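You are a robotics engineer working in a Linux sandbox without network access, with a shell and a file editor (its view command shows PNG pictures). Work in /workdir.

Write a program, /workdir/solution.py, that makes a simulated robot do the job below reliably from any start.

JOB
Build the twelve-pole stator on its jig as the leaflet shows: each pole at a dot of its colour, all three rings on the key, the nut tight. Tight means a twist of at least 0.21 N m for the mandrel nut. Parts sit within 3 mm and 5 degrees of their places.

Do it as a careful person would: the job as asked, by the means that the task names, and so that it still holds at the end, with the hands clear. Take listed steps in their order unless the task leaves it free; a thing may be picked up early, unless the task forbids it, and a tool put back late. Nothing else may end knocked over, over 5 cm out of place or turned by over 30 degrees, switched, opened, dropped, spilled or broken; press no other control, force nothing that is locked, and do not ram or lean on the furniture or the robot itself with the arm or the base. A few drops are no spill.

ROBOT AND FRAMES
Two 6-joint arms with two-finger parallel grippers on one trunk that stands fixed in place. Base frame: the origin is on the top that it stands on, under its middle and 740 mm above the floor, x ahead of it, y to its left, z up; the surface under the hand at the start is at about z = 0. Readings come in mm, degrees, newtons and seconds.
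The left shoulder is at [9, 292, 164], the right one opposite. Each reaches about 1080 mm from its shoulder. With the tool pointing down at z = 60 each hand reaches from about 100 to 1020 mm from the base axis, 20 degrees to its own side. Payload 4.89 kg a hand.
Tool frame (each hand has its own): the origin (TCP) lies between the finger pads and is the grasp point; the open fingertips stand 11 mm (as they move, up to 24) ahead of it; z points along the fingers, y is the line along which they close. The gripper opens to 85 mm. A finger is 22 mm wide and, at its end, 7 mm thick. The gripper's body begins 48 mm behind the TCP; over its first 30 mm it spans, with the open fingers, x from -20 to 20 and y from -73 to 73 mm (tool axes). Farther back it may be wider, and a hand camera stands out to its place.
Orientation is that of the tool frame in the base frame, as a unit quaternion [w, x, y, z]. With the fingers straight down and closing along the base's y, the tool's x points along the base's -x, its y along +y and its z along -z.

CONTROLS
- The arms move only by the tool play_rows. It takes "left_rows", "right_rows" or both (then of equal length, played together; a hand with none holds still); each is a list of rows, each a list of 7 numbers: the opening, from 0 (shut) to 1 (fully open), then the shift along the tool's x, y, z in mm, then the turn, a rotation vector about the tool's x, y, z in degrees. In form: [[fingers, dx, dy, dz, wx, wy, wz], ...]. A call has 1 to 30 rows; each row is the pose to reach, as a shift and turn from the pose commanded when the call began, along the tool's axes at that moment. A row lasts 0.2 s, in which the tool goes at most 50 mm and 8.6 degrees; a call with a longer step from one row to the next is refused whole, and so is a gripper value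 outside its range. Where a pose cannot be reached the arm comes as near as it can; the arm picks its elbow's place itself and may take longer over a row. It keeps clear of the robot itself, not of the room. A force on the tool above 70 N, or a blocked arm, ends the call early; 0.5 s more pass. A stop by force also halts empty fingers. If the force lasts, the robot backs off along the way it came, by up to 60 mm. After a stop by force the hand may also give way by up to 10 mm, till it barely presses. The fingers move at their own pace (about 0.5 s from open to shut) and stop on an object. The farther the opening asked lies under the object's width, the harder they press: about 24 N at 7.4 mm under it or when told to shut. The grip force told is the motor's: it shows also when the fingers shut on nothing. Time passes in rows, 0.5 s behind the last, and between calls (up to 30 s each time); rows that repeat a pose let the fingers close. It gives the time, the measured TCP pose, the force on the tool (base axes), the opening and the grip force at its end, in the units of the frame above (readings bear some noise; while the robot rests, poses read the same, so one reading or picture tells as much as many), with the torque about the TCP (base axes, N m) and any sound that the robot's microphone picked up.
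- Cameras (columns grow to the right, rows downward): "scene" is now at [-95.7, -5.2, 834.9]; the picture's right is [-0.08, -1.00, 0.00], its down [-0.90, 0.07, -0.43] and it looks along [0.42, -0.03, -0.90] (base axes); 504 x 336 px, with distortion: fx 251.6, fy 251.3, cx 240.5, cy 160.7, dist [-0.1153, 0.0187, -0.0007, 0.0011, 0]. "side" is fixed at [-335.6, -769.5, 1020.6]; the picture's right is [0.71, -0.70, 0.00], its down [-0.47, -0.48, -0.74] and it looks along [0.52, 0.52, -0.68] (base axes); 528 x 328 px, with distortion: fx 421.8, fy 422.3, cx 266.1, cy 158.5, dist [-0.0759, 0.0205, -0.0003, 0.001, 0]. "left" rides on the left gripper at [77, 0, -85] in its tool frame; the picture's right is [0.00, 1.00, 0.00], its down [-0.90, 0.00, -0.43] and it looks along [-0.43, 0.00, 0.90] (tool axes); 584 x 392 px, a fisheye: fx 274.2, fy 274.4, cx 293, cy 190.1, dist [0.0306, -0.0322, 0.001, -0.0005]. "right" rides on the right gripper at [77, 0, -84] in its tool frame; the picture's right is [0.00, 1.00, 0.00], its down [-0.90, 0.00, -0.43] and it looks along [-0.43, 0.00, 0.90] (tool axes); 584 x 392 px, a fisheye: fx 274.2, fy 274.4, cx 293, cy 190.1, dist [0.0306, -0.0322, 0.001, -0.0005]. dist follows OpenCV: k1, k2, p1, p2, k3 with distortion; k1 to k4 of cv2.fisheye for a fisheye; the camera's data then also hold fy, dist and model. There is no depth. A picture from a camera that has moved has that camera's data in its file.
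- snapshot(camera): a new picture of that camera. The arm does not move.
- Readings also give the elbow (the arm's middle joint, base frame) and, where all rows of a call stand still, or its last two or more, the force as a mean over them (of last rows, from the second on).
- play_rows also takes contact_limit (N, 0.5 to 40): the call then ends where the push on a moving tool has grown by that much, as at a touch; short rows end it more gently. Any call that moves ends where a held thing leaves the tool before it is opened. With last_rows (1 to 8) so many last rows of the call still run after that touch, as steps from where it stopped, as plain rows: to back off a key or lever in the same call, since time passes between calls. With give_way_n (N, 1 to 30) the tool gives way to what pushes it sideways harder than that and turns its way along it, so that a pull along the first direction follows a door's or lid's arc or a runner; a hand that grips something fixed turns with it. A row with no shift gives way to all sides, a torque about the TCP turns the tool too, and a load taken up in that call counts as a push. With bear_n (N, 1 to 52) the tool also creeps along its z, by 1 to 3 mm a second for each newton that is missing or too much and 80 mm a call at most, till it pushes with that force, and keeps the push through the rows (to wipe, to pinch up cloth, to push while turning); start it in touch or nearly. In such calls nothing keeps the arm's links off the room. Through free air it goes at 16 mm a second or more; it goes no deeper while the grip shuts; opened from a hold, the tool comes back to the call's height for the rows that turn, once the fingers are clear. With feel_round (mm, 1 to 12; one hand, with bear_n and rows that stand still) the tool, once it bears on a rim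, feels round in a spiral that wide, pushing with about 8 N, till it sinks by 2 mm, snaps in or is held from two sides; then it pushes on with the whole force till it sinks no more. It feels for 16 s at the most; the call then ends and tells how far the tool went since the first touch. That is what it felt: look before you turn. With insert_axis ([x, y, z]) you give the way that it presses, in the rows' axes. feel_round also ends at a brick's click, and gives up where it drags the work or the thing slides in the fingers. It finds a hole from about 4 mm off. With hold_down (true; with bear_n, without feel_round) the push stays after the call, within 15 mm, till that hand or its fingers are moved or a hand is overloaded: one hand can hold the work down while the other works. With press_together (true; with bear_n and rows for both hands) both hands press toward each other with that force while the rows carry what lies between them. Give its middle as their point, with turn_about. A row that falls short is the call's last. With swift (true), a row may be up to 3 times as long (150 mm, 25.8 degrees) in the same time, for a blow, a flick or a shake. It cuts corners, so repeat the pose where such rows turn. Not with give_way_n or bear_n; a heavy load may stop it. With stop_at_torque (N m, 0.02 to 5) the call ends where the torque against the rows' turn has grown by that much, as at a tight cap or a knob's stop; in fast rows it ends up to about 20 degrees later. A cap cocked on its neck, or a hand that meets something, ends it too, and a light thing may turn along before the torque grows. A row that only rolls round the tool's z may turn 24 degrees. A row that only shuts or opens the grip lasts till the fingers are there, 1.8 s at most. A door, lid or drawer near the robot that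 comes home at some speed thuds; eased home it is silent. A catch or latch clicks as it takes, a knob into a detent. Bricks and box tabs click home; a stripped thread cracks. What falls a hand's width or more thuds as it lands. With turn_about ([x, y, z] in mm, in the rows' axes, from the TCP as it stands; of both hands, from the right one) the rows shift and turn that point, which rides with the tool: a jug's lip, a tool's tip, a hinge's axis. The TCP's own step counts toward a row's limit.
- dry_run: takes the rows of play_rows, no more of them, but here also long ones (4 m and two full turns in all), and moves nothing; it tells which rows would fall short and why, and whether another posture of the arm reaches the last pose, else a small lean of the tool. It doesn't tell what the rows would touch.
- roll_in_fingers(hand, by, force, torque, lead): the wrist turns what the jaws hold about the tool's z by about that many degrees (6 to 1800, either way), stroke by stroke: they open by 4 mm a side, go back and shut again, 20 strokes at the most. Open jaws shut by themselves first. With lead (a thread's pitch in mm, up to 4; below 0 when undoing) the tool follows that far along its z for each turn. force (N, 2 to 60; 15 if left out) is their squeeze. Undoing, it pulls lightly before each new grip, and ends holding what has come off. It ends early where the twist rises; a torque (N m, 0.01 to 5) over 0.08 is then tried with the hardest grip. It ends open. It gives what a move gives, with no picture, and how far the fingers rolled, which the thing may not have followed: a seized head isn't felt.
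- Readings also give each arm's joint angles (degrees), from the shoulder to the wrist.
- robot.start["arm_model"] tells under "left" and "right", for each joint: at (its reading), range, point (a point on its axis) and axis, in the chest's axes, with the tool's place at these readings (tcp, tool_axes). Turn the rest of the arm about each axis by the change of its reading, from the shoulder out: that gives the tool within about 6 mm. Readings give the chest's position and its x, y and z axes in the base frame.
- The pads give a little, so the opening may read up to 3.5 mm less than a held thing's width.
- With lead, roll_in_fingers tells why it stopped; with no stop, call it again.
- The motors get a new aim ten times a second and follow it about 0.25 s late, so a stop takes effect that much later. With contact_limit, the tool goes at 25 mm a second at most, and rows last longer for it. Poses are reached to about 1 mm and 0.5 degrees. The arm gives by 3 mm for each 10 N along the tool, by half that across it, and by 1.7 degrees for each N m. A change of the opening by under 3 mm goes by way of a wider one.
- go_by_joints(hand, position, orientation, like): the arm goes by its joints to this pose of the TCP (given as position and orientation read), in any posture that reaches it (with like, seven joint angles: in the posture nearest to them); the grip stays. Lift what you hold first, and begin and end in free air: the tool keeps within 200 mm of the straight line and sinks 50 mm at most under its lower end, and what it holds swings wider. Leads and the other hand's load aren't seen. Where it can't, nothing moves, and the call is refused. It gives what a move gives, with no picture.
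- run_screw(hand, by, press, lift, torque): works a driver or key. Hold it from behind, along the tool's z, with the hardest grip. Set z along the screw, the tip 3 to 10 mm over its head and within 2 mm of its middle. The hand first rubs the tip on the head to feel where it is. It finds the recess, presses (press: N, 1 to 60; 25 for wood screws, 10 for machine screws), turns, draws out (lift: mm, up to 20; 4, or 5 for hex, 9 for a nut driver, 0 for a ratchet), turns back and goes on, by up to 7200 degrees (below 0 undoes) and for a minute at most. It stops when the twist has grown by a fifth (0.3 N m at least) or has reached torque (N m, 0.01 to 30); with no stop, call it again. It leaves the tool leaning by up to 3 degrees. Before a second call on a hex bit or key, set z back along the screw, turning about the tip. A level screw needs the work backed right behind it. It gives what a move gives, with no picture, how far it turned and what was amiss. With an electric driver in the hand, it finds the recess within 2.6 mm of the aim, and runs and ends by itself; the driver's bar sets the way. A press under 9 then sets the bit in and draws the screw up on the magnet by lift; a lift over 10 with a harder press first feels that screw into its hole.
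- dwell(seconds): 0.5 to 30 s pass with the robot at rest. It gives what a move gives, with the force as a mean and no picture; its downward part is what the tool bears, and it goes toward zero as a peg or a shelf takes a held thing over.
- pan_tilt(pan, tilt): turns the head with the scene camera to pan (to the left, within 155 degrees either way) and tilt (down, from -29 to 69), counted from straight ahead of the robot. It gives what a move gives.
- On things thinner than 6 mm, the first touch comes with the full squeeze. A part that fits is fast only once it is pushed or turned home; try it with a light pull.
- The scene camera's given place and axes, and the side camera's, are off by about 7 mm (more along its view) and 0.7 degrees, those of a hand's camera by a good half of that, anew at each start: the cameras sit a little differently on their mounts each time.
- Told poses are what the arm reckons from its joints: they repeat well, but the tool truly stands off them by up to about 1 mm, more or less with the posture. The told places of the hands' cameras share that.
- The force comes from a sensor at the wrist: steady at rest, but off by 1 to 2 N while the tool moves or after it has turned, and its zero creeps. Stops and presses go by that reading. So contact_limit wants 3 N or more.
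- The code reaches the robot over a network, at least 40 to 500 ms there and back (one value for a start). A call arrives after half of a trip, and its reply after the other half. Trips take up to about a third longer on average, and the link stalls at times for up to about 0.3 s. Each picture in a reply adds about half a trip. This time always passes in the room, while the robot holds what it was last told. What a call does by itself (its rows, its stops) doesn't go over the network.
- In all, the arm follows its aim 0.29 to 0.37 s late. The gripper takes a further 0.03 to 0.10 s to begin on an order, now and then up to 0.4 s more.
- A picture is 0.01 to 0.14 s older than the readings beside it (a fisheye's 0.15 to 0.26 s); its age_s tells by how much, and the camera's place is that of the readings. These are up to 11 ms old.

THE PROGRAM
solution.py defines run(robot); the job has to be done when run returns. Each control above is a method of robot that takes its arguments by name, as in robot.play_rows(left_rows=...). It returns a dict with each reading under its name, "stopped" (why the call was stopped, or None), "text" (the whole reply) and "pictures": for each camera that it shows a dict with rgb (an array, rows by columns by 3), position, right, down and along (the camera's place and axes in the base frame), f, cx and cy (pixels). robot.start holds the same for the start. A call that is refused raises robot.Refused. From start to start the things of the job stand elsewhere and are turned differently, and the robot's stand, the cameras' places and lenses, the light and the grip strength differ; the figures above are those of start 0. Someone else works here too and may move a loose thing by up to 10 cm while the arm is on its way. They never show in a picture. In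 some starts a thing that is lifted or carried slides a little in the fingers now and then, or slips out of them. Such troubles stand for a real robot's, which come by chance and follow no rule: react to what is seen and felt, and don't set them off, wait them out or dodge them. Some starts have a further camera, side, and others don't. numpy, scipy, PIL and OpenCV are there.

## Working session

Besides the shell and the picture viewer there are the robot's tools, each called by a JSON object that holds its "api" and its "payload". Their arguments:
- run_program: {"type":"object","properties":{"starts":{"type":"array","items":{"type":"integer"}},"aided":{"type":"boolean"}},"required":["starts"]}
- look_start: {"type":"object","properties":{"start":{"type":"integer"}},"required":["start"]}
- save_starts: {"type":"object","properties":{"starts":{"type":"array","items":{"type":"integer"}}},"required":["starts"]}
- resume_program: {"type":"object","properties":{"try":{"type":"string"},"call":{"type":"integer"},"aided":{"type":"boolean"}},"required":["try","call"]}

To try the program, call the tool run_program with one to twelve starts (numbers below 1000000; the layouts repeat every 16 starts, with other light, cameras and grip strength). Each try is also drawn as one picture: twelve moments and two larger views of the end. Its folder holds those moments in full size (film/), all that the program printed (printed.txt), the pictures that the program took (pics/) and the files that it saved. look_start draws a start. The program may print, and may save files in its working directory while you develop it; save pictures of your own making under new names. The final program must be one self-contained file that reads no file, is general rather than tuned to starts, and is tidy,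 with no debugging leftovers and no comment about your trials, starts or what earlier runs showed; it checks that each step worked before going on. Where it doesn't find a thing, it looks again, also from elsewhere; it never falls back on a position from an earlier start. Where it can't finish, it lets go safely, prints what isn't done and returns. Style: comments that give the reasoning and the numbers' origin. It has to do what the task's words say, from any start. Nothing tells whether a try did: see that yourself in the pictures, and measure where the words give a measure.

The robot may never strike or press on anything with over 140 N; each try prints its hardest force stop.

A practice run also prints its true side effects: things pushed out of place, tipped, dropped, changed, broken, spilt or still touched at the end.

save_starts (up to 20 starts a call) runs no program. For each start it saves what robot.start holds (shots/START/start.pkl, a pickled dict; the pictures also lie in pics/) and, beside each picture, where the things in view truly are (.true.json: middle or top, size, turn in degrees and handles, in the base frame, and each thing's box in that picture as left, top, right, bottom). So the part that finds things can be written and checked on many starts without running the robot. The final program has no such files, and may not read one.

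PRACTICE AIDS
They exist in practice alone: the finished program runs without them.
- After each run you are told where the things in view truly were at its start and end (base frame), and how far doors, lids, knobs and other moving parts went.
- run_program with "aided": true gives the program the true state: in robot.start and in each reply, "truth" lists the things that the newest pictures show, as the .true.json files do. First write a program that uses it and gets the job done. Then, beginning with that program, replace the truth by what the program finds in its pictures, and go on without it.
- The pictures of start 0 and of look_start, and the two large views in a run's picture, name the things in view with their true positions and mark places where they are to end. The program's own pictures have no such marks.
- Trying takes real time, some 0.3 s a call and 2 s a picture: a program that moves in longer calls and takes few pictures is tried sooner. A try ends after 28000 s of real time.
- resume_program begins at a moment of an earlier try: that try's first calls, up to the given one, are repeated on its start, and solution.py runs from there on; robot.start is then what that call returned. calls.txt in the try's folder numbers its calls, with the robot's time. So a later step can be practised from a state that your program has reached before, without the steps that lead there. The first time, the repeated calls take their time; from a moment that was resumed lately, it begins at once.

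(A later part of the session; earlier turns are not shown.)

```bash
cd /workdir; ls; wc dev/src/*.py dev/*.py
```

```text
dev
geo.py
lt.py
pics
runs
shots
solution.py
start0
   102    343   2683 dev/src/a_head.py
   173    828   7461 dev/src/b_shapes.py
   237   1595  11904 dev/src/c_view.py
   100    639   4961 dev/src/d_jig.py
   231   1528  12494 dev/src/f_arm.py
   109    557   4868 dev/src/g_cell.py
    39    113   1874 dev/base0.py
    52    152   2911 dev/cal0.py
    17     53   1086 dev/cal1.py
    14     33    852 dev/dbg.py
    20     38    996 dev/geo.py
    17     46   1311 dev/m2.py
    20     75   1601 dev/m3.py
    44    189   2816 dev/meas.py
    12     37    627 dev/mont.py
    17     43    653 dev/rec.py
    43     99   3068 dev/shapes_par.py
   952   5490  44371 dev/sol.py
    22     80   1490 dev/t1.py
    10     40    575 dev/tl.py
    15     68    994 dev/v4.py
  2246  12046 109596 total
```

```bash
cd /workdir/dev; cat src/a_head.py src/b_shapes.py src/c_view.py
```

```text
"""Builds the twelve-pole stator on its jig.

The leaflet's order is: hub, four red, four yellow and four blue poles, locking
flange, star ring, terminal ring, nut.

The fits leave about a millimetre of play, less than the cameras and arms are off
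by. So each hand camera is first calibrated on the jig's twelve dots, every part is
located by fitting its model to the pictures, and a held part is lined up in a
picture that shows both it and the dots. Each step is checked by touch and by sight.

Units are mm, degrees and N. A pose is a 4 x 4 matrix in the base frame.
"""
import itertools

import cv2
import numpy as np
from scipy import ndimage
from scipy.optimize import least_squares
from scipy.spatial.distance import cdist
from scipy.spatial.transform import Rotation


# ---------------------------------------------------------------- poses

def shift(x=0.0, y=0.0, z=0.0):
    pose = np.eye(4)
    pose[:3, 3] = x, y, z
    return pose


def turn(x=0.0, y=0.0, z=0.0):
    """The pose turned by the rotation vector (x, y, z)."""
    pose = np.eye(4)
    pose[:3, :3] = cv2.Rodrigues(np.radians([float(x), float(y), float(z)]))[0]
    return pose


def frame(x_axis, y_axis, z_axis, origin):
    pose = np.eye(4)
    pose[:3] = np.column_stack([x_axis, y_axis, z_axis, origin])
    return pose


def inverse(pose):
    return np.linalg.inv(pose)


def carry(pose, points):
    """Points given in the pose's frame, in the outer frame."""
    return np.asarray(points, float) @ pose[:3, :3].T + pose[:3, 3]


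def rotation_vector(pose):
    return Rotation.from_matrix(pose[:3, :3]).as_rotvec(degrees=True)


def nudge(step):
    """The pose for six numbers: a shift and a rotation vector."""
    return shift(*step[:3]) @ turn(*step[3:])


def difference(a, b):
    """The six numbers that take pose a to pose b, in a's axes."""
    relative = inverse(a) @ b
    return np.concatenate([relative[:3, 3], rotation_vector(relative)])


def apart(a, b):
    """Distance and angle between two poses."""
    step = difference(a, b)
    return length(step[:3]), length(step[3:])


def length(vector):
    return float(np.linalg.norm(vector))


def unit(vector):
    return np.asarray(vector, float) / length(vector)


def heading(pose):
    return np.degrees(np.arctan2(pose[1, 0], pose[0, 0]))


def tilt(pose):
    return np.degrees(np.arccos(np.clip(pose[2, 2], -1, 1)))


def wrap(angle):
    return (angle + 180.0) % 360.0 - 180.0


def polar(radius, angle):
    angle = np.radians(angle)
    return np.stack([radius * np.cos(angle), radius * np.sin(angle)], -1)


def at_height(points, z):
    return np.concatenate([points, np.full(points.shape[:-1] + (1,), float(z))], -1)


# ---------------------------------------------------------------- models of the parts
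# All sizes were measured in calibrated close-up pictures. A part's origin is the
# middle of its underside. The x axis points to a ring's keyway and to a pole's shoe.

PLASTIC, COPPER, STEEL = 1, 2, 3


class Shape:
    """A part as a stack of slabs along one axis, which makes it easy to draw from
    back to front. Faces that look alike share a tone; the tones' colours are left
    open, since they change with the light."""

    def __init__(self, axis, height):
        self.axis, self.height = axis, height
        self.middle = np.array([0.0, 0.0, height / 2])
        self.corners, self.faces, self.tones = [], [], 1

    def _outline(self, outline, level):
        points = np.roll(at_height(np.asarray(outline, float), level), self.axis + 1, axis=1)
        self.corners.extend(points)
        return np.arange(len(self.corners) - len(points), len(self.corners))

    def _walls(self, low, high, span, material, shades):
        for i, shade in zip(range(len(low)), itertools.cycle(shades)):
            j = (i + 1) % len(low)
            loop = np.array([low[i], low[j], high[j], high[i]])
            self.faces.append(([loop], span, False, self.tones + shade, material))
        self.tones += max(shades) + 1

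    def slab(self, start, end, outline, material, end_outline=None, hole=None, shades=(0,)):
        """Outlines run anticlockwise. The walls take the given shades in turn."""
        span = (start, end)
        low = [self._outline(outline, start)]
        high = [self._outline(outline if end_outline is None else end_outline, end)]
        self._walls(low[0], high[0], span, material, shades)
        if hole is not None:
            low.append(self._outline(hole[::-1], start))
            high.append(self._outline(hole[::-1], end))
            self._walls(low[1], high[1], span, material, (0,))
        self.faces.append(([loop[::-1] for loop in low], span, True, self.tones, material))
        self.faces.append((high, span, True, self.tones, material))
        self.tones += 1

    def finish(self):
        self.corners = np.array(self.corners)
        self.loops, *columns = zip(*self.faces)
        self.span, self.is_cap, tone, material = map(np.array, columns)
        self.tone, self.material = np.append(0, tone), np.append(0, material)  # 0: background
        rims = [self.corners[loops[0]] for loops in self.loops]
        self.centres = np.array([rim.mean(0) for rim in rims])
        self.normals = np.array([unit(np.cross(rim, np.roll(rim, -1, 0)).sum(0)) for rim in rims])
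        self.radius = np.linalg.norm(self.corners - self.middle, axis=1).max()
        return self

    def draw(self, in_camera, focal, size):
        """A pinhole picture that holds each pixel's face number, counted from 1."""
        eye = inverse(in_camera)[:3, 3]
        seen = carry(in_camera, self.corners)
        pixels = np.round((seen[:, :2] / seen[:, 2:] * focal + (size - 1) / 2) * 16).astype(np.int32)
        sight = eye - self.centres
        facing = (sight * self.normals).sum(1) > 0
        slab_gap = np.maximum(self.span[:, 0] - eye[self.axis], eye[self.axis] - self.span[:, 1])
        side_gap = np.linalg.norm(np.delete(sight, self.axis, 1), axis=1)
        picture = np.zeros((size, size), np.uint16)
        for face in np.lexsort((-side_gap, self.is_cap, -slab_gap)):
            if facing[face]:
                cv2.fillPoly(picture, [pixels[loop] for loop in self.loops[face]], int(face) + 1, shift=4)
        return picture


def circle(radius, corners=48):
    return polar(radius, np.arange(corners) * 360.0 / corners)


def oblong(half_width, low, high):
    return np.array([[-half_width, low], [half_width, low], [half_width, high], [-half_width, high]])


def mirrored(right_half):
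    right_half = np.array(right_half, float)
    return np.vstack([right_half, right_half[::-1] * [-1, 1]])


def keyed_bore(radius, half_width, depth=12.4):
    start = np.degrees(np.arcsin(half_width / radius))
    return np.vstack([polar(radius, np.linspace(start, 360 - start, 28)), [[depth, -half_width], [depth, half_width]]])


def turned(outline, angle):
    return carry(turn(z=angle), at_height(np.asarray(outline, float), 0))[:, :2]


SLOT_ANGLES = 15.0 + 30.0 * np.arange(12)  # from the key, of the slots, the dots and the star ring's tabs


def pole_shape():
    def dovetail(half):
        return mirrored([[half - 1.5, 7], [half, 10], [half, 26.6]])

    def coil(half):
        return mirrored([[half - 4.2, 1], [half - 1.3, 2.3], [half, 5.2],
                         [half, 30.7], [half - 1.3, 33.6], [half - 4.2, 34.9]])

    shape = Shape(0, 42.0)
    shape.slab(-16.1, -10.4, dovetail(3.5), STEEL, dovetail(2.0), shades=(0, 0, 1))
    shape.slab(-10.4, -8.5, oblong(6.7, 0, 42), PLASTIC, shades=(0, 1))
    shape.slab(-8.5, 8.5, coil(5.7), COPPER, coil(10.2), shades=(1, 0, 0, 0, 1, 1))
    shape.slab(-8.5, 8.5, oblong(2.8, 34.9, 36), PLASTIC)
    shape.slab(8.5, 10.4, oblong(11.45, 0, 42), PLASTIC, shades=(0, 1))
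    shape.slab(10.4, 12.6, oblong(12.55, 7, 26.6), STEEL, shades=(0, 1))
    shape.slab(12.6, 14.2, oblong(12.55, 7, 26.6), STEEL, oblong(4.2, 7, 26.6), shades=(0, 1))
    return shape.finish()


def hub_shape():
    def slotted(mouth, floor):
        one = [polar(29.0, -15), [28.85, -mouth], [23.2, -floor], [23.2, floor], [28.85, mouth]]
        return np.vstack([turned(one, angle) for angle in SLOT_ANGLES])

    shape, bore = Shape(2, 20.0), keyed_bore(11.1, 2.3)
    shape.slab(0, 18, slotted(2.3, 3.75), STEEL, hole=bore, shades=(0, 1, 2, 3, 0))
    shape.slab(18, 20, slotted(2.3, 3.75), STEEL, slotted(2.95, 4.7), hole=bore, shades=(0, 1, 2, 3, 0))
    return shape.finish()


def flange_shape():
    shape, bore = Shape(2, 17.0), keyed_bore(10.5, 2.6)
    shape.slab(0, 3.5, circle(28.4), STEEL, hole=bore)
    shape.slab(3.5, 16.7, circle(16.9), STEEL, hole=bore)
    return shape.finish()


def star_ring_shape():
    shape = Shape(2, 9.0)
    for angle in SLOT_ANGLES:
        shape.slab(0, 0.5, turned(oblong(2, 26, 29.2), angle), COPPER)
        shape.tones = 1  # the tabs all look alike
    shape.tones = 3
    shape.slab(0.5, 8.4, circle(27.0), PLASTIC, hole=keyed_bore(11.1, 2.6))
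    shape.slab(8.4, 8.6, circle(24.05), COPPER, hole=circle(21.05))
    return shape.finish()


POSTS = {"blue": 34.3, "yellow": 0.0, "red": -34.3}  # the terminal ring's, from its keyway


def terminal_ring_shape():
    shape = Shape(2, 8.0)
    shape.slab(0, 8, circle(28.5), PLASTIC, hole=keyed_bore(10.9, 2.3))
    for angle in POSTS.values():
        shape.slab(8, 11.5, circle(4.3, 16) + polar(23.0, angle), STEEL)
    return shape.finish()


def nut_shape():
    shape, bore = Shape(2, 21.5), circle(4.3, 16)
    shape.slab(0, 3, circle(14.0, 32), STEEL)
    shape.slab(3, 11.5, circle(8.0, 24), STEEL, hole=bore)
    shape.slab(11.5, 21.5, circle(15.0, 32), STEEL, hole=bore)
    return shape.finish()


POLE_COLOURS = ("red", "yellow", "blue")
POLE = pole_shape()
SHAPES = {"hub": hub_shape(), "flange": flange_shape(), "star ring": star_ring_shape(),
          "terminal ring": terminal_ring_shape(), "nut": nut_shape(), **dict.fromkeys(POLE_COLOURS, POLE)}

# The jig's origin lies on the bench under the mandrel; its x axis points to the key.
PLATE_RADIUS, PLATE_TOP, STUD_TOP = 75.0, 10.0, 82.0
DOTS = at_height(polar(64.0, SLOT_ANGLES), PLATE_TOP)
DOT_COLOURS = POLE_COLOURS * 4


# ---------------------------------------------------------------- pictures

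# A hand camera's nominal place on the tool: it looks 25.5 degrees inward.
NOMINAL_MOUNT = shift(77.0, 0.0, -85.0) @ turn(y=-25.5) @ turn(z=90.0)


def fingertip(opening):
    """How far the fingertips stand ahead of the TCP. They swing on 57 mm links,
    from 11 mm when open to 24 mm when shut."""
    return 24.8 - 57.0 + np.sqrt(57.0 ** 2 - (opening / 2 - 5.0) ** 2)


def gripper_boxes(opening):
    """Boxes (low corner, high corner) in the tool frame that enclose the gripper:
    pad, bracket, knuckle and links of each finger, then the palm."""
    y, z = opening / 2, fingertip(opening)
    finger = np.array([[[-11, y, z - 38], [11, y + 7, z]],
                       [[-8, y + 7, z - 38], [8, y + 13.5, z - 6]],
                       [[-14, y, z - 58], [14, y + 37, z - 38]],
                       [[-20, min(y, 20), -75], [20, max(y + 37, 64), z - 50]]], float)
    other = np.sort(finger * [1, -1, 1], axis=1)
    return np.concatenate([finger, other, [[[-38, -42, -140], [38, 42, -60]]]])


def balanced(rgb):
    """Takes out the colour cast: most of what is pale in a picture is the grey bench."""
    pixels = rgb[::4, ::4].reshape(-1, 3)
    pale = pixels[(pixels.min(1) > 0.7 * pixels.max(1)) & (pixels.min(1) > 60) & (pixels.max(1) < 240)]
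    if len(pale) < 100:
        return rgb
    return rgb / np.median(pale / pale.mean(1, keepdims=True), 0)


HUES = {"red": (-25, 9), "copper": (9, 37), "yellow": (37, 68), "green": (95, 170), "blue": (205, 250)}


def colour_maps(rgb):
    """For each colour, how surely each pixel has it (0 to 1)."""
    hue, saturation, value = cv2.split(cv2.cvtColor(cv2.GaussianBlur(rgb, (0, 0), 0.7).clip(0), cv2.COLOR_RGB2HSV))
    vivid = np.clip((saturation * value / (value + 12) - 0.16) / 0.14, 0, 1)  # 12 hushes the grain in the dark
    return {name: vivid * np.clip(((high - low) / 2 - np.abs(wrap(hue - (low + high) / 2))) / 6 + 0.5, 0, 1)
            for name, (low, high) in HUES.items()}


def level_grid(low, high, pitch, z):
    """Points of a level rectangle; the first index runs along x."""
    axes = [np.arange(a, b + pitch / 2, pitch) for a, b in zip(low, high)]
    return at_height(np.stack(np.meshgrid(*axes, indexing="ij"), -1), z)


class View:
    """A picture with the pose of its camera and, for a hand camera, of its gripper."""

    def __init__(self, picture, camera, tool=None, opening=None):
        self.rgb = balanced(np.asarray(picture["rgb"], np.float32))
        self.camera, self.tool, self.opening = camera, tool, opening
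        self.focal = np.array([picture["f"], picture.get("fy", picture["f"])])
        self.centre = np.array([picture["cx"], picture["cy"]])
        self.fisheye = picture.get("model") == "fisheye"
        self.dist = np.append(picture.get("dist", []), np.zeros(5))

    def project(self, points):
        """Pixels of points in the base frame; far outside the picture where unseen."""
        x, y, z = np.moveaxis(carry(inverse(self.camera), points), -1, 0)
        k = self.dist
        off_axis = np.arctan2(np.hypot(x, y), z)
        if self.fisheye:
            t = off_axis ** 2
            scale = off_axis * (1 + t * (k[0] + t * (k[1] + t * (k[2] + t * k[3])))) / (np.hypot(x, y) + 1e-9)
            u, v = x * scale, y * scale
        else:
            x, y = x / np.maximum(z, 1.0), y / np.maximum(z, 1.0)
            t = x * x + y * y
            scale = 1 + t * (k[0] + t * (k[1] + t * k[4]))
            u = x * scale + 2 * k[2] * x * y + k[3] * (t + 2 * x * x)
            v = y * scale + 2 * k[3] * x * y + k[2] * (t + 2 * y * y)
        pixels = np.stack([u, v], -1) * self.focal + self.centre
        # The fisheye's image circle ends at 60 degrees.
        return np.where(off_axis[..., None] < np.radians(58), pixels, -1000.0)

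    def sample(self, points):
        """Colours at a grid of points, and which of them lie in the picture."""
        pixels = self.project(points).astype(np.float32)
        inside = ((pixels > 1) & (pixels < np.array(self.rgb.shape[1::-1]) - 2)).all(-1)
        return cv2.remap(self.rgb, pixels, None, cv2.INTER_CUBIC, borderMode=cv2.BORDER_REPLICATE), inside

    def gripper_depth(self, points):
        """Where the line of sight to each point meets the gripper, as a share of
        the way to the point; infinite where it doesn't."""
        depth = np.full(points.shape[:-1], np.inf, np.float32)
        if self.tool is not None:
            eye = carry(inverse(self.tool), self.camera[:3, 3])
            steps = np.moveaxis(1 / (carry(inverse(self.tool), points) - eye + 1e-9), -1, 0).astype(np.float32)
            for box in (gripper_boxes(self.opening)[:-1] - eye).astype(np.float32):
                cuts = [(low * step, high * step) for low, high, step in zip(*box, steps)]
                enter = np.max([np.minimum(*cut) for cut in cuts], 0)
                leave = np.min([np.maximum(*cut) for cut in cuts], 0)
                depth = np.where((enter < leave) & (enter > 0), np.minimum(depth, enter), depth)
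        return depth


class Patch:
    """The surroundings of one point in a view, as a small pinhole picture."""

    def __init__(self, view, point, size, pitch):
        """size is in pixels, pitch in mm per pixel at the point."""
        eye = view.camera[:3, 3]
        along = unit(point - eye)
        right = unit(np.cross(view.camera[:3, 1], along))
        # The odd roll keeps upright edges off the pixel grid, so that rounding averages out.
        self.camera = frame(right, np.cross(along, right), along, eye) @ turn(z=17)
        self.size, self.distance = size, length(point - eye)
        self.focal = self.distance / pitch
        steps = (np.arange(size) - (size - 1) / 2) / self.focal
        self.rays = at_height(np.stack(np.meshgrid(steps, steps), -1), 1)
        points = carry(self.camera, self.rays)
        self.rgb, self.inside = view.sample(points)
        self.gripper = view.gripper_depth(points)


# ---------------------------------------------------------------- fitting a model to pictures

CELL = 10  # pixels a side within which a face has one colour
FINE = 4   # the model is drawn this much finer than the picture


def cells(picture):
    """Cuts a picture into cells: (cell, pixel, channel)."""
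    n = len(picture) // CELL
    return picture.reshape(n, CELL, n, CELL, -1).swapaxes(1, 2).reshape(n * n, CELL * CELL, -1)


def grow(mask, pixels):
    return cv2.dilate(mask.astype(np.uint8), np.ones((2 * pixels + 1,) * 2, np.uint8)) > 0


def compare(shape, pose, patch, blur):
    """How well the shape's edges explain a patch, and the way to a better pose.

    In each cell the colours of the faces are fitted by least squares, so that only
    the edges' places count and not light, shadow or gloss. Cells that stay badly
    explained (clutter, the coil's texture) weigh little.
    Returns each cell's gain (the log ratio of its unexplained variance without and
    with the edges) and the normal equations for a step of the pose about its middle.
    """
    in_camera = inverse(patch.camera) @ pose
    n = patch.size
    faces = shape.draw(in_camera, patch.focal * FINE, n * FINE)
    pixel = np.arange(n * n).reshape(n, n).repeat(FINE, 0).repeat(FINE, 1)
    cover = np.bincount((pixel * shape.tones + shape.tone[faces]).ravel(), minlength=n * n * shape.tones)
    cover = cv2.GaussianBlur(cover.reshape(n, n, -1).astype(np.float32) / FINE ** 2, (0, 0), blur)

    face = faces[FINE // 2::FINE, FINE // 2::FINE].astype(int) - 1
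    normals = shape.normals @ in_camera[:3, :3].T
    offsets = (normals * carry(in_camera, shape.centres)).sum(1)
    middle = carry(in_camera, shape.middle)
    depth = offsets[face] / np.minimum((normals[face] * patch.rays).sum(-1), -1e-3)
    far = middle[2] + shape.radius
    depth = np.where(face < 0, far, np.clip(depth, middle[2] - shape.radius, far)).astype(np.float32)
    in_gripper = np.isfinite(patch.gripper)
    gripper_outline = grow(in_gripper, 2) & grow(~in_gripper, 2) & (face < 0)
    usable = patch.inside & ~gripper_outline & ~grow((face >= 0) & (patch.gripper < depth - 3), 2)
    depth = cv2.erode(depth, np.ones((5, 5), np.uint8))  # an edge moves with the nearer face

    slope_y, slope_x = np.gradient(cover, axis=(0, 1))
    edge = cells((np.abs(slope_x) + np.abs(slope_y)).sum(-1) * usable).sum((1, 2))
    active = (edge > 0.8 * CELL) & (cells(usable).mean((1, 2)) > 0.4)
    if not active.any():
        return np.zeros(0), np.zeros((6, 6)), np.zeros(6)
    mask = cells(usable)[active].astype(np.float32)
    count = mask.sum(1, keepdims=True)

    def centred(picture):
        values = cells(picture.astype(np.float32))[active]
        return (values - (values * mask).sum(1, keepdims=True) / count) * mask

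    def explain(basis, values):
        across = basis.swapaxes(1, 2)
        weights = np.linalg.solve(across @ basis + 0.1 * np.eye(basis.shape[2], dtype=np.float32), across @ values)
        return weights, values - basis @ weights

    def variance(rest):
        return 2.0 + (rest ** 2).sum((1, 2)) / (3 * count.ravel())  # 2.0: the least grain

    seen, ramps = centred(patch.rgb), centred(patch.rays[..., :2] * patch.focal / CELL)
    basis = np.concatenate([cells(cover)[active] * mask, ramps], 2)
    colours, rest = explain(basis, seen)
    gain = np.log(variance(explain(ramps, seen)[1]) / variance(rest))

    rays, depth = cells(patch.rays)[active], cells(depth)[active]
    axes = in_camera[:3, :3].T
    arm = (rays * depth - middle)[..., None, :]
    motion = np.concatenate([np.broadcast_to(axes, arm.shape[:2] + (3, 3)), np.radians(np.cross(axes, arm))], 2)
    flow = (motion[..., :2] - rays[..., None, :2] * motion[..., 2:]) * (patch.focal / depth)[..., None]
    slopes = np.stack([cells(s)[active] * mask @ colours[:, :-2] for s in (slope_x, slope_y)], -1)
    change = -(slopes @ flow.swapaxes(2, 3).astype(np.float32))
    change = explain(basis, change.reshape(len(basis), -1, 18))[1].reshape(len(basis), -1, 6)
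    # Neighbouring pixels and the three colours share their errors: 30 count as one.
    weighted = (change / (30 * variance(rest))[:, None, None]).reshape(-1, 6)
    return gain, weighted.T @ change.reshape(-1, 6), weighted.T @ rest.ravel()


def patch_round(shape, pose, view, coarseness=1.0):
    middle = carry(pose, shape.middle)
    pitch = coarseness * length(middle - view.camera[:3, 3]) / view.focal[0]
    size = CELL * int(np.ceil((2.1 * shape.radius / pitch + 8) / CELL))
    patch = Patch(view, middle, size, pitch)
    patch.rgb = cv2.GaussianBlur(patch.rgb, (0, 0), 0.6)
    return patch


FREE = np.array([20.0, 20.0, 20.0, 20.0, 20.0, 20.0])


def fit(shape, pose, views, leeway=FREE, expected=None, stages=(2.0, 1.0)):
    """Refines a pose on several views, from coarse pixels to fine ones.

    leeway holds how far the pose may differ from the expected one (standard
    deviations along and about the part's axes).
    Returns the pose and its score: the mean gain of the cells with edges.
    """
    to_middle = shift(*shape.middle)
    expected = pose if expected is None else expected
    stiffness = np.diag(np.asarray(leeway, float) ** -2)
    for coarseness in stages:
        patches = [patch_round(shape, pose, view, coarseness) for view in views]
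        for _ in range(10):
            gains, hessians, slopes = zip(*(compare(shape, pose, patch, 0.7 + 0.3 / coarseness) for patch in patches))
            pull = stiffness @ difference(pose @ to_middle, expected @ to_middle)
            step = np.linalg.solve(sum(hessians) + stiffness, sum(slopes) + pull)
            pose = pose @ to_middle @ nudge(step) @ inverse(to_middle)
            if length(step[:3]) < 0.03 * coarseness and length(step[3:]) < 0.1 * coarseness:
                break
    gains = np.concatenate(gains)
    return pose, float(gains.sum() / (len(gains) + 3))
```

```bash
cd /workdir/dev; cat src/d_jig.py src/f_arm.py src/g_cell.py
```

```text
# ---------------------------------------------------------------- finding the jig and the leaflet

def find_jig(view):
    """The jig's rough pose from its pattern of dots (which repeats every 90 degrees)."""
    pitch = 2.0
    grid = level_grid((0, -400), (600, 400), pitch, PLATE_TOP)
    rgb, inside = view.sample(grid)
    maps = colour_maps(rgb)
    spots = {name: np.minimum(cv2.GaussianBlur(maps[name] * inside, (0, 0), 2) * 4, 1) for name in POLE_COLOURS}
    best, jig = 7.0, None  # more than seven of the twelve dots have to show
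    for angle in range(0, 90, 3):
        offsets = np.round(turned(DOTS[:, :2], angle) / pitch).astype(int)
        votes = sum(np.roll(spots[name], -offset, (0, 1)) for name, offset in zip(DOT_COLOURS, offsets))
        votes = cv2.GaussianBlur(votes, (0, 0), 1)
        if votes.max() > best:
            best, jig = votes.max(), shift(*grid.reshape(-1, 3)[votes.argmax(), :2]) @ turn(z=angle)
    return jig


def find_dots(view, jig):
    """Numbers and pixels of the dots that show whole near where the jig's pose puts them."""
    window = level_grid((-12, -12), (12, 12), 0.5, 0)
    offsets = window[..., :2].reshape(-1, 2)
    numbers, pixels = [], []
    for number, dot in enumerate(carry(jig, DOTS)):
        for _ in range(4):
            rgb, inside = view.sample(dot + window)
            rgb = cv2.GaussianBlur(rgb, (0, 0), 1)
            saturation = np.ptp(rgb, axis=-1) / (rgb.max(-1) + 8)
            plate, paint = np.percentile(saturation, [40, 95])
            weights = np.clip((saturation - plate) / (paint - plate + 1e-6) * 3 - 1, 0, 1).ravel() + 1e-9
            dot[:2] += weights @ offsets / weights.sum()
        radii = 2 * np.sqrt(np.linalg.eigvalsh(np.cov(offsets.T, aweights=weights)))
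        coloured = colour_maps(rgb)[DOT_COLOURS[number]].ravel() @ weights > 0.3 * weights.sum()
        if inside.all() and coloured and 4.5 < radii[0] and radii[1] < min(6.2, 1.1 * radii[0]):  # a dot's is 5 mm
            numbers.append(number)
            pixels.append(view.project(dot))
    return numbers, np.reshape(pixels, (-1, 2))


def calibrate(views, jig):
    """The camera's true mount and the jig's pose, from views of the dots from all sides.

    Also returns the misfit in pixels, which is infinite if too few dots were seen.
    """
    mount = NOMINAL_MOUNT
    for _ in range(2):
        found = [find_dots(view, jig) for view in views]
        if sum(len(numbers) >= 6 for numbers, _ in found) < 4:
            return mount, jig, np.inf

        def poses(x, start=jig):
            return NOMINAL_MOUNT @ nudge(x[:6]), shift(*x[6:9]) @ start @ turn(z=x[9])

        def misfit(x):
            mount, jig = poses(x)
            errors = [x[:3] / 30, x[3:6] / 3, [jig[2, 3]]]  # the mount is near its nominal place, the bench at z = 0
            for view, (numbers, pixels) in zip(views, found):
                view.camera = view.tool @ mount
                errors.append((view.project(carry(jig, DOTS[numbers])) - pixels).ravel())
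            return np.concatenate(errors)

        best = least_squares(misfit, np.zeros(10), loss="soft_l1", f_scale=0.5).x
        mount, jig = poses(best)
    return mount, jig, float(np.median(np.abs(misfit(best))))


def face_the_key(views, jig):
    """Of the four headings that the dots allow, the one with the dark key on the mandrel."""
    strip = np.array([[[12.0, y, z] for y in (-5, -1, 1, 5)] for z in range(24, 64, 2)])

    def darkness(pose):
        facing = [view for view in views if carry(inverse(pose), view.camera[:3, 3])[0] > 30]
        shades = [view.sample(carry(pose, strip))[0].mean((0, 2)) for view in facing]
        return max((1 - shade[1:3].mean() / min(shade[0], shade[3]) for shade in shades), default=0.0)

    return max((jig @ turn(z=angle) for angle in (0, 90, 180, 270)), key=darkness)


LEAFLET_WIDTH, LEAFLET_HEIGHT, LEAFLET_LEAN = 420.0, 297.0, 31.0  # an A3 sheet that leans back


def find_leaflet(view):
    """The pose of the middle of the leaflet's foot: where its outline has bright paper just inside."""
    half, margin = LEAFLET_WIDTH / 2, 8.0
    pairs = [[[0, y, z + inward], [0, y, z - inward]] for y in np.linspace(-190, 190, 8)
             for z, inward in ((0, margin), (LEAFLET_HEIGHT, -margin))]
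    pairs += [[[0, y + inward, z], [0, y - inward, z]] for z in np.linspace(20, 270, 6)
              for y, inward in ((-half, margin), (half, -margin))]
    feet = level_grid((380, -350), (700, 350), 6.0, 5.0).reshape(-1, 1, 3)
    best, foot = -np.inf, None
    for angle in range(-24, 25, 2):
        outline = carry(turn(z=angle) @ turn(y=LEAFLET_LEAN), pairs).reshape(1, -1, 3)
        shade = np.log(view.sample(feet + outline)[0].min(-1).clip(1))
        votes = (shade[:, ::2] - shade[:, 1::2]).clip(-0.2, 0.2).sum(1)
        if votes.max() > best:
            best, foot = votes.max(), shift(*feet[votes > votes.max() - 0.05, 0].mean(0)) @ turn(z=angle)
    return foot


# ---------------------------------------------------------------- keeping clear

class Setback(Exception):
    """A step did not go as planned."""


def block(low, high, pose=np.eye(4), rounding=0.0):
    """An obstacle: a box between two corners in the pose's frame, grown by a rounding."""
    low, high = np.array(low, float), np.array(high, float)
    return inverse(pose @ shift(*(low + high) / 2)), (high - low) / 2, rounding


def rod(start, end, radius):
    along = unit(np.subtract(end, start))
    across = unit(np.cross(along, [0.31, 0.57, 0.76]))
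    return block((0, 0, 0), (0, 0, length(np.subtract(end, start))),
                 frame(across, np.cross(along, across), along, start), radius)


def clearance(balls, obstacles):
    """The least gap between balls (rows of x, y, z, radius) and obstacles."""
    poses, halves, roundings = map(np.array, zip(*obstacles))
    beyond = np.abs(balls[:, :3] @ poses[:, :3, :3].swapaxes(1, 2) + poses[:, None, :3, 3]) - halves[:, None]
    gaps = np.linalg.norm(np.maximum(beyond, 0), axis=2) + np.minimum(beyond.max(2), 0)
    return (gaps - roundings[:, None] - balls[:, 3]).min()


# The head's mast with its bracket and foot, and the walls along the bench, as triangulated.
FIXTURES = [rod((0, 0, 105), (-200, 0, 800), 18), block((-110, -25, 85), (74, 25, 108)),
            block((-20, -20, -50), (20, 20, 60), rounding=25), block((-240, -70, 770), (-60, 70, 920)),
            block((-2000, 585, -100), (2000, 900, 2000)), block((810, -2000, -100), (1100, 2000, 2000))]


def leaflet_block(foot):
    half = LEAFLET_WIDTH / 2 + 10
    return block((0, -half, 0), (140, half, LEAFLET_HEIGHT), foot @ turn(y=LEAFLET_LEAN))


# ---------------------------------------------------------------- the arms

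DOWN = turn(y=180)      # the fingers point down, the camera is on the robot's side
FULL_OPENING = 85.0
ROW_SHIFT, ROW_TURN = 45.0, 8.0  # a little under a row's limits
TRAVEL_HEIGHT = 175.0   # of the TCP: a held pole clears the finished stator by 20 mm


def hand_balls(opening):
    """Balls that enclose fingers, links, palm, camera and wrist, in the tool frame."""
    y, z = opening / 2, fingertip(opening)
    side = np.array([[0, y + 5, z - 10, 12], [0, y + 6, z - 28, 13], [0, y + 21, z - 52, 20], [0, 46, -72, 22]])
    rest = [[0, 0, -85, 42], [0, 0, -120, 42], [0, 0, -160, 42], [0, 0, -200, 45], [0, 0, -255, 48],
            [80, 0, -98, 26], [48, 0, -115, 24]]
    return np.vstack([side, side * [1, -1, 1, 1], rest])


class Arm:
    """One arm: its geometry, its moves and its camera."""

    def __init__(self, robot, hand):
        self.robot, self.hand = robot, hand
        model = robot.start["arm_model"][hand]
        chest = frame(*robot.start["chest axes"], robot.start["chest position"])
        self.used = np.any(model["axis"], axis=1)  # of the seven joints told, six exist
        self.rest_points = carry(chest, model["point"])[self.used]
        self.rest_axes = np.array([unit(axis) for axis in np.array(model["axis"])[self.used] @ chest[:3, :3].T])
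        self.rest_joints = np.array(model["at"])[self.used]
        self.rest_tool = chest @ frame(*model["tool_axes"], model["tcp"])
        self.limits = np.array(model["range"])[self.used] + [4, -4]
        self.limits[2] = 15, 156  # short of straight, and of the forearm meeting the arm's foot
        self.base = self.rest_points[0]
        self.mount, self.jig, self.parked_at = NOMINAL_MOUNT, None, None
        self.read(robot.start)
        self.aim, self.asked_opening = self.pose, FULL_OPENING

    # Geometry

    def chain(self, joints):
        """The tool's pose, and each joint's point and axis."""
        moved, points, axes = np.eye(4), [], []
        for point, axis, angle in zip(self.rest_points, self.rest_axes, joints - self.rest_joints):
            points.append(carry(moved, point))
            axes.append(moved[:3, :3] @ axis)
            swing = turn(*axis * angle)
            swing[:3, 3] = point - swing[:3, :3] @ point
            moved = moved @ swing
        return moved @ self.rest_tool, np.array(points), np.array(axes)

    def solve(self, pose, near=None):
        """Joint angles for a pose, with the elbow up or close to given ones; None if out of reach."""
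        if near is None:
            wrist = carry(pose, [0, 0, -242]) - self.base
            # The wrist sits 134 mm to the inner side of the arm's plane.
            swing = np.arctan2(wrist[1], wrist[0]) * self.rest_axes[0, 2] - np.arcsin(min(1, 134 / length(wrist[:2])))
            joints = np.array([np.degrees(swing), 10.0, 110.0, 120.0, 90.0, 0.0])
            now = self.chain(joints)[0]
            twist = inverse(now) @ pose
            joints[5] = np.degrees(np.arctan2(twist[1, 0] - twist[0, 1], twist[0, 0] + twist[1, 1]))
            joints[5] *= np.sign(self.rest_axes[5] @ self.rest_tool[:3, 2])
        else:
            joints = np.array(near, float)
        for _ in range(20):
            now, points, axes = self.chain(joints)
            error = np.concatenate([pose[:3, 3] - now[:3, 3], rotation_vector(pose @ inverse(now))])
            if length(error) < 0.05:
                joints[5] = wrap(joints[5]) if near is None else joints[5]
                return joints if (joints == joints.clip(*self.limits.T)).all() and 20 < joints[4] < 160 else None
            jacobian = np.vstack([np.radians(np.cross(axes, now[:3, 3] - points)).T, axes.T])
            step = np.linalg.solve(jacobian.T @ jacobian + 1e-3 * np.eye(6), jacobian.T @ error)
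            joints += step * min(1.0, 30 / np.abs(step).max())
        return None

    def links(self, joints):
        """The tool's pose and the links as (start, end, radius), from the foot outward."""
        tool, (base, shoulder, elbow, wrist1, wrist2, wrist3), _ = self.chain(joints)
        inward = unit(shoulder - base)
        return tool, [(base * [1, 1, 0], base * [1, 1, 0.1], 76), (base * [1, 1, 0], base * [1, 1, 1.1], 62),
                      (base, shoulder + 20 * inward, 64), (shoulder, elbow + 131 * inward, 56),
                      (elbow, elbow + 150 * inward, 63), (elbow, wrist1, 46),
                      (wrist1 - 15 * inward, wrist2, 46), (wrist2 + 15 * unit(wrist2 - wrist3), wrist3, 46)]

    def body(self, joints):
        """The whole arm as obstacles for the other one."""
        tool, links = self.links(joints)
        return [rod(*link) for link in links] + [block((-45, -75, -300), (105, 75, 25), tool)]

    def room(self, joints, opening, obstacles):
        """The least gap of the arm to the obstacles, to itself and, but for the hand, to the bench."""
        tool, links = self.links(joints)
        hand = hand_balls(opening)
        hand[:, :3] = carry(tool, hand[:, :3])
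        rest = np.vstack([at_height(np.linspace(start, end, 2 + int(length(end - start) / 50)), radius)
                          for start, end, radius in links[2:]])
        low_things = 50.0
        return min(clearance(np.vstack([hand, rest]), obstacles), clearance(hand, [rod(*link) for link in links[:6]]),
                   (rest[:, 2] - rest[:, 3]).min() - low_things)

    def swing_through(self, postures):
        """Joint angles and poses, a row apart, along straight lines in joint space."""
        path = []
        for start, end in zip(postures, postures[1:]):
            probes = [self.chain(joints)[0] for joints in np.linspace(start, end, 7)]
            rows = 6 * np.max([np.divide(apart(a, b), (ROW_SHIFT, ROW_TURN)) for a, b in zip(probes, probes[1:])])
            path += [(joints, self.chain(joints)[0]) for joints in np.linspace(start, end, int(rows) + 2)[1:]]
        return path

    def route(self, start, goal, opening, obstacles):
        """A free path between two postures, or None. It rises, crosses and comes down,
        higher and nearer to the bench's middle where the short way is blocked."""
        ends = [self.chain(joints)[0] for joints in (start, goal)]
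        needed = min(12.0, *(self.room(joints, opening, obstacles) - 1 for joints in (start, goal)))
        lowest = min(TRAVEL_HEIGHT, *(pose[2, 3] for pose in ends)) - 8

        def above(joints, pose, height, inward):
            aside = inward * unit(np.array([300.0, 1.0]) - pose[:2, 3])
            rise = max(0.0, height - pose[2, 3])
            return [self.solve(shift(*aside * share ** 2, rise * share) @ pose, joints) for share in (0.3, 0.6, 1.0)]

        detours = [(TRAVEL_HEIGHT, 0), (TRAVEL_HEIGHT, 70), (280, 0), (280, 70), (TRAVEL_HEIGHT, 160), (380, 160)]
        for (i, first), (j, last) in sorted(itertools.product(enumerate(detours), repeat=2),
                                            key=lambda pair: pair[0][0] + pair[1][0]):
            postures = [start, *above(start, ends[0], *first), *above(goal, ends[1], *last)[::-1], goal]
            if any(joints is None for joints in postures):
                continue
            postures = [start] + [b for a, b in zip(postures, postures[1:]) if np.abs(a - b).max() > 0.05]
            path = self.swing_through(postures)
            if all(pose[2, 3] > lowest and self.room(joints, opening, obstacles) > needed for joints, pose in path):
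                return [pose for _, pose in path] or ends[1:]
        return None

    # Moves

    def read(self, reply):
        w, x, y, z = reply[self.hand + "_orientation"]
        self.pose = shift(*reply[self.hand + "_position"])
        self.pose[:3, :3] = Rotation.from_quat([x, y, z, w]).as_matrix()
        self.joints = np.array(reply[self.hand + "_joint angles"])[self.used]
        self.opening = float(np.clip(reply[self.hand + "_width"], 0, FULL_OPENING))
        self.force = np.array(reply.get(self.hand + "_mean force", reply[self.hand + "_wrist_force"]))
        self.reply = reply

    def rows(self, poses):
        return {self.hand + "_rows": [[self.asked_opening / FULL_OPENING, *difference(self.aim, pose).tolist()]
                                      for pose in poses]}

    def follow(self, poses, **options):
        """Plays a row for each pose. Returns True if a touch that was asked for ended it.

        Rows count from the pose last commanded, which the robot doesn't tell, so it is kept here.
        """
        for first in range(0, len(poses), 20):  # 20 rows turn by less than half a turn
            part = poses[first:first + 20]
            self.read(self.robot.play_rows(**self.rows(part), **options))
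            self.parked_at = None
            stopped = self.reply["stopped"]
            if stopped and "as was asked" in stopped:
                # The command now lies on the line that was played, as far along as the tool got.
                line = difference(self.aim, part[-1])
                share = difference(self.aim, self.pose)[:3] @ line[:3] / max(line[:3] @ line[:3], 1e-6)
                self.aim = self.aim @ nudge(line * np.clip(share, 0, 1))
                return True
            if stopped or "out of reach" in self.reply["text"]:
                self.aim = self.pose
                raise Setback(f"the {self.hand} arm stopped: {stopped or 'out of reach'}")
            self.aim = part[-1]
        return False

    def move(self, pose, pace=ROW_SHIFT, rest=0, **options):
        """Goes straight to a pose at pace mm a row, and stays for some rows."""
        line = difference(self.aim, pose)
        count = int(max(length(line[:3]) / pace, length(line[3:]) / ROW_TURN)) + 1
        return self.follow([self.aim @ nudge(line * (i + 1) / count) for i in range(count)] + [pose] * rest, **options)

    def set_opening(self, opening, rest=3):
        self.asked_opening = float(np.clip(opening, 0, FULL_OPENING))
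        self.follow([self.aim] * rest)

    def look(self):
        picture = self.robot.snapshot(camera=self.hand)["pictures"][self.hand]
        # The picture tells the tool's turn with one digit more than the readings do.
        tool = frame(picture["right"], picture["down"], picture["along"], picture["position"]) @ inverse(NOMINAL_MOUNT)
        tool[:3, 3] = self.pose[:3, 3]
        return View(picture, tool @ self.mount, tool, self.opening)


def looking_at(point, distance, yaw, lean, above_middle=0.0):
    """The tool pose whose camera has the point at that distance, so many degrees above the
    picture's middle. The camera looks straight down at a lean of 25.5 degrees."""
    pose = turn(z=yaw) @ DOWN @ turn(y=lean)
    return shift(*point - carry(pose @ NOMINAL_MOUNT @ turn(x=above_middle), [0, 0, distance])) @ pose


# ---------------------------------------------------------------- the two arms together

# An idle arm stands upright, with its hand 690 mm up and so above the other arm. Only
# its shoulder is then in the way, and that is swung to one of these angles.
PARKING_SWINGS = (10.0, 35.0, 60.0, 75.0, -12.0)


def parked(swing):
    return np.array([swing, 0.0, 32.0, 32.0, 90.0, 0.0])


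class Cell:
    """Moves one arm at a time, with the other one out of its way."""

    def __init__(self, robot):
        self.robot = robot
        self.arms = [Arm(robot, "left"), Arm(robot, "right")]
        self.leaflet = find_leaflet(self.fixed_view(robot.start["pictures"]["scene"]))
        self.fixtures = FIXTURES + [leaflet_block(self.leaflet)]

    @staticmethod
    def fixed_view(picture):
        return View(picture, frame(picture["right"], picture["down"], picture["along"], picture["position"]))

    def other(self, arm):
        return self.arms[arm is self.arms[0]]

    def obstacles(self, arm, swing=None):
        other = self.other(arm)
        return self.fixtures + other.body(other.joints if swing is None else parked(swing))

    def reach(self, arm, poses, opening):
        """How an arm can take some poses in a row: the room that it has there (up to
        20 mm), its first posture and the other arm's swing. None if it can't."""
        postures = []
        for pose in poses:
            postures.append(arm.solve(pose, postures[-1] if postures else None))
            if postures[-1] is None:
                return None
        best = None
        for swing in sorted(PARKING_SWINGS, key=lambda swing: swing != self.other(arm).parked_at):
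            obstacles = self.obstacles(arm, swing)
            room = min(20.0, *(arm.room(joints, opening, obstacles) for joints in postures))
            if room > (best[0] + 0.5 if best else 2.0):
                best = room, postures[0], swing
            if room >= min(20.0, *(arm.room(joints, opening, self.fixtures) for joints in postures)):
                break
        return best

    def travel(self, arm, joints, pose=None):
        path = arm.route(arm.joints, joints, max(arm.opening, arm.asked_opening), self.obstacles(arm))
        if path is None:
            raise Setback(f"no free way for the {arm.hand} arm")
        # Two rows at rest, so that a picture taken next is not one from the way.
        arm.follow(path + [path[-1] if pose is None else pose] * 2)

    def park(self, arm, swing):
        if arm.parked_at != swing:
            self.travel(arm, parked(swing))
            arm.parked_at = swing

    def go(self, arm, pose, then=()):
        """Brings an arm to a pose, such that the poses which follow can be taken too."""
        way = self.reach(arm, [pose, *then], arm.asked_opening or arm.opening)
        if way is None:
            raise Setback(f"the {arm.hand} arm can't reach {np.round(pose[:3, 3])}")
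        _, joints, swing = way
        if self.other(arm).parked_at != swing:
            try:
                self.park(self.other(arm), swing)
            except Setback:
                self.park(arm, PARKING_SWINGS[0])
                self.park(self.other(arm), swing)
        self.travel(arm, joints, pose)

    def view_from(self, arm, poses):
        """A picture from the first of the poses that the arm gets to with room to spare."""
        for pose in poses:
            way = self.reach(arm, [pose], arm.asked_opening)
            if way and way[0] >= 15:
                try:
                    self.go(arm, pose)
                    return arm.look()
                except Setback as setback:
                    print(setback)
        return None

    def calibrate(self, arm):
        """Finds the jig and this hand's camera mount. Returns the views taken."""
        arm.asked_opening = FULL_OPENING
        for y in (0, 150, -150, 0):
            overview = self.view_from(arm, [looking_at(np.array([300, y, 0]), 380, 0, 15)])
            jig = overview and find_jig(overview)
            if jig is None:
                continue
            # Views from all round tell the mount's shift from the jig's; different leans tell its height.
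            middle, views = carry(jig, [0, 0, PLATE_TOP]), [overview]
            for yaw, distance, lean, above in ((90, 230, 0, 5), (10, 210, 20, 8), (-50, 280, -18, 0),
                                               (-100, 215, 0, 18), (-180, 235, 0, 0)):
                yaw *= np.sign(arm.base[1])
                view = self.view_from(arm, [looking_at(middle, distance, yaw * share, lean, above) for share in (1, 0.8)])
                views += [view] if view else []
            mount, jig, misfit = calibrate(views, jig)
            if misfit < 0.5:
                arm.mount, arm.jig = mount, face_the_key(views, jig)
                return views
        raise Setback("the jig was not found")
```

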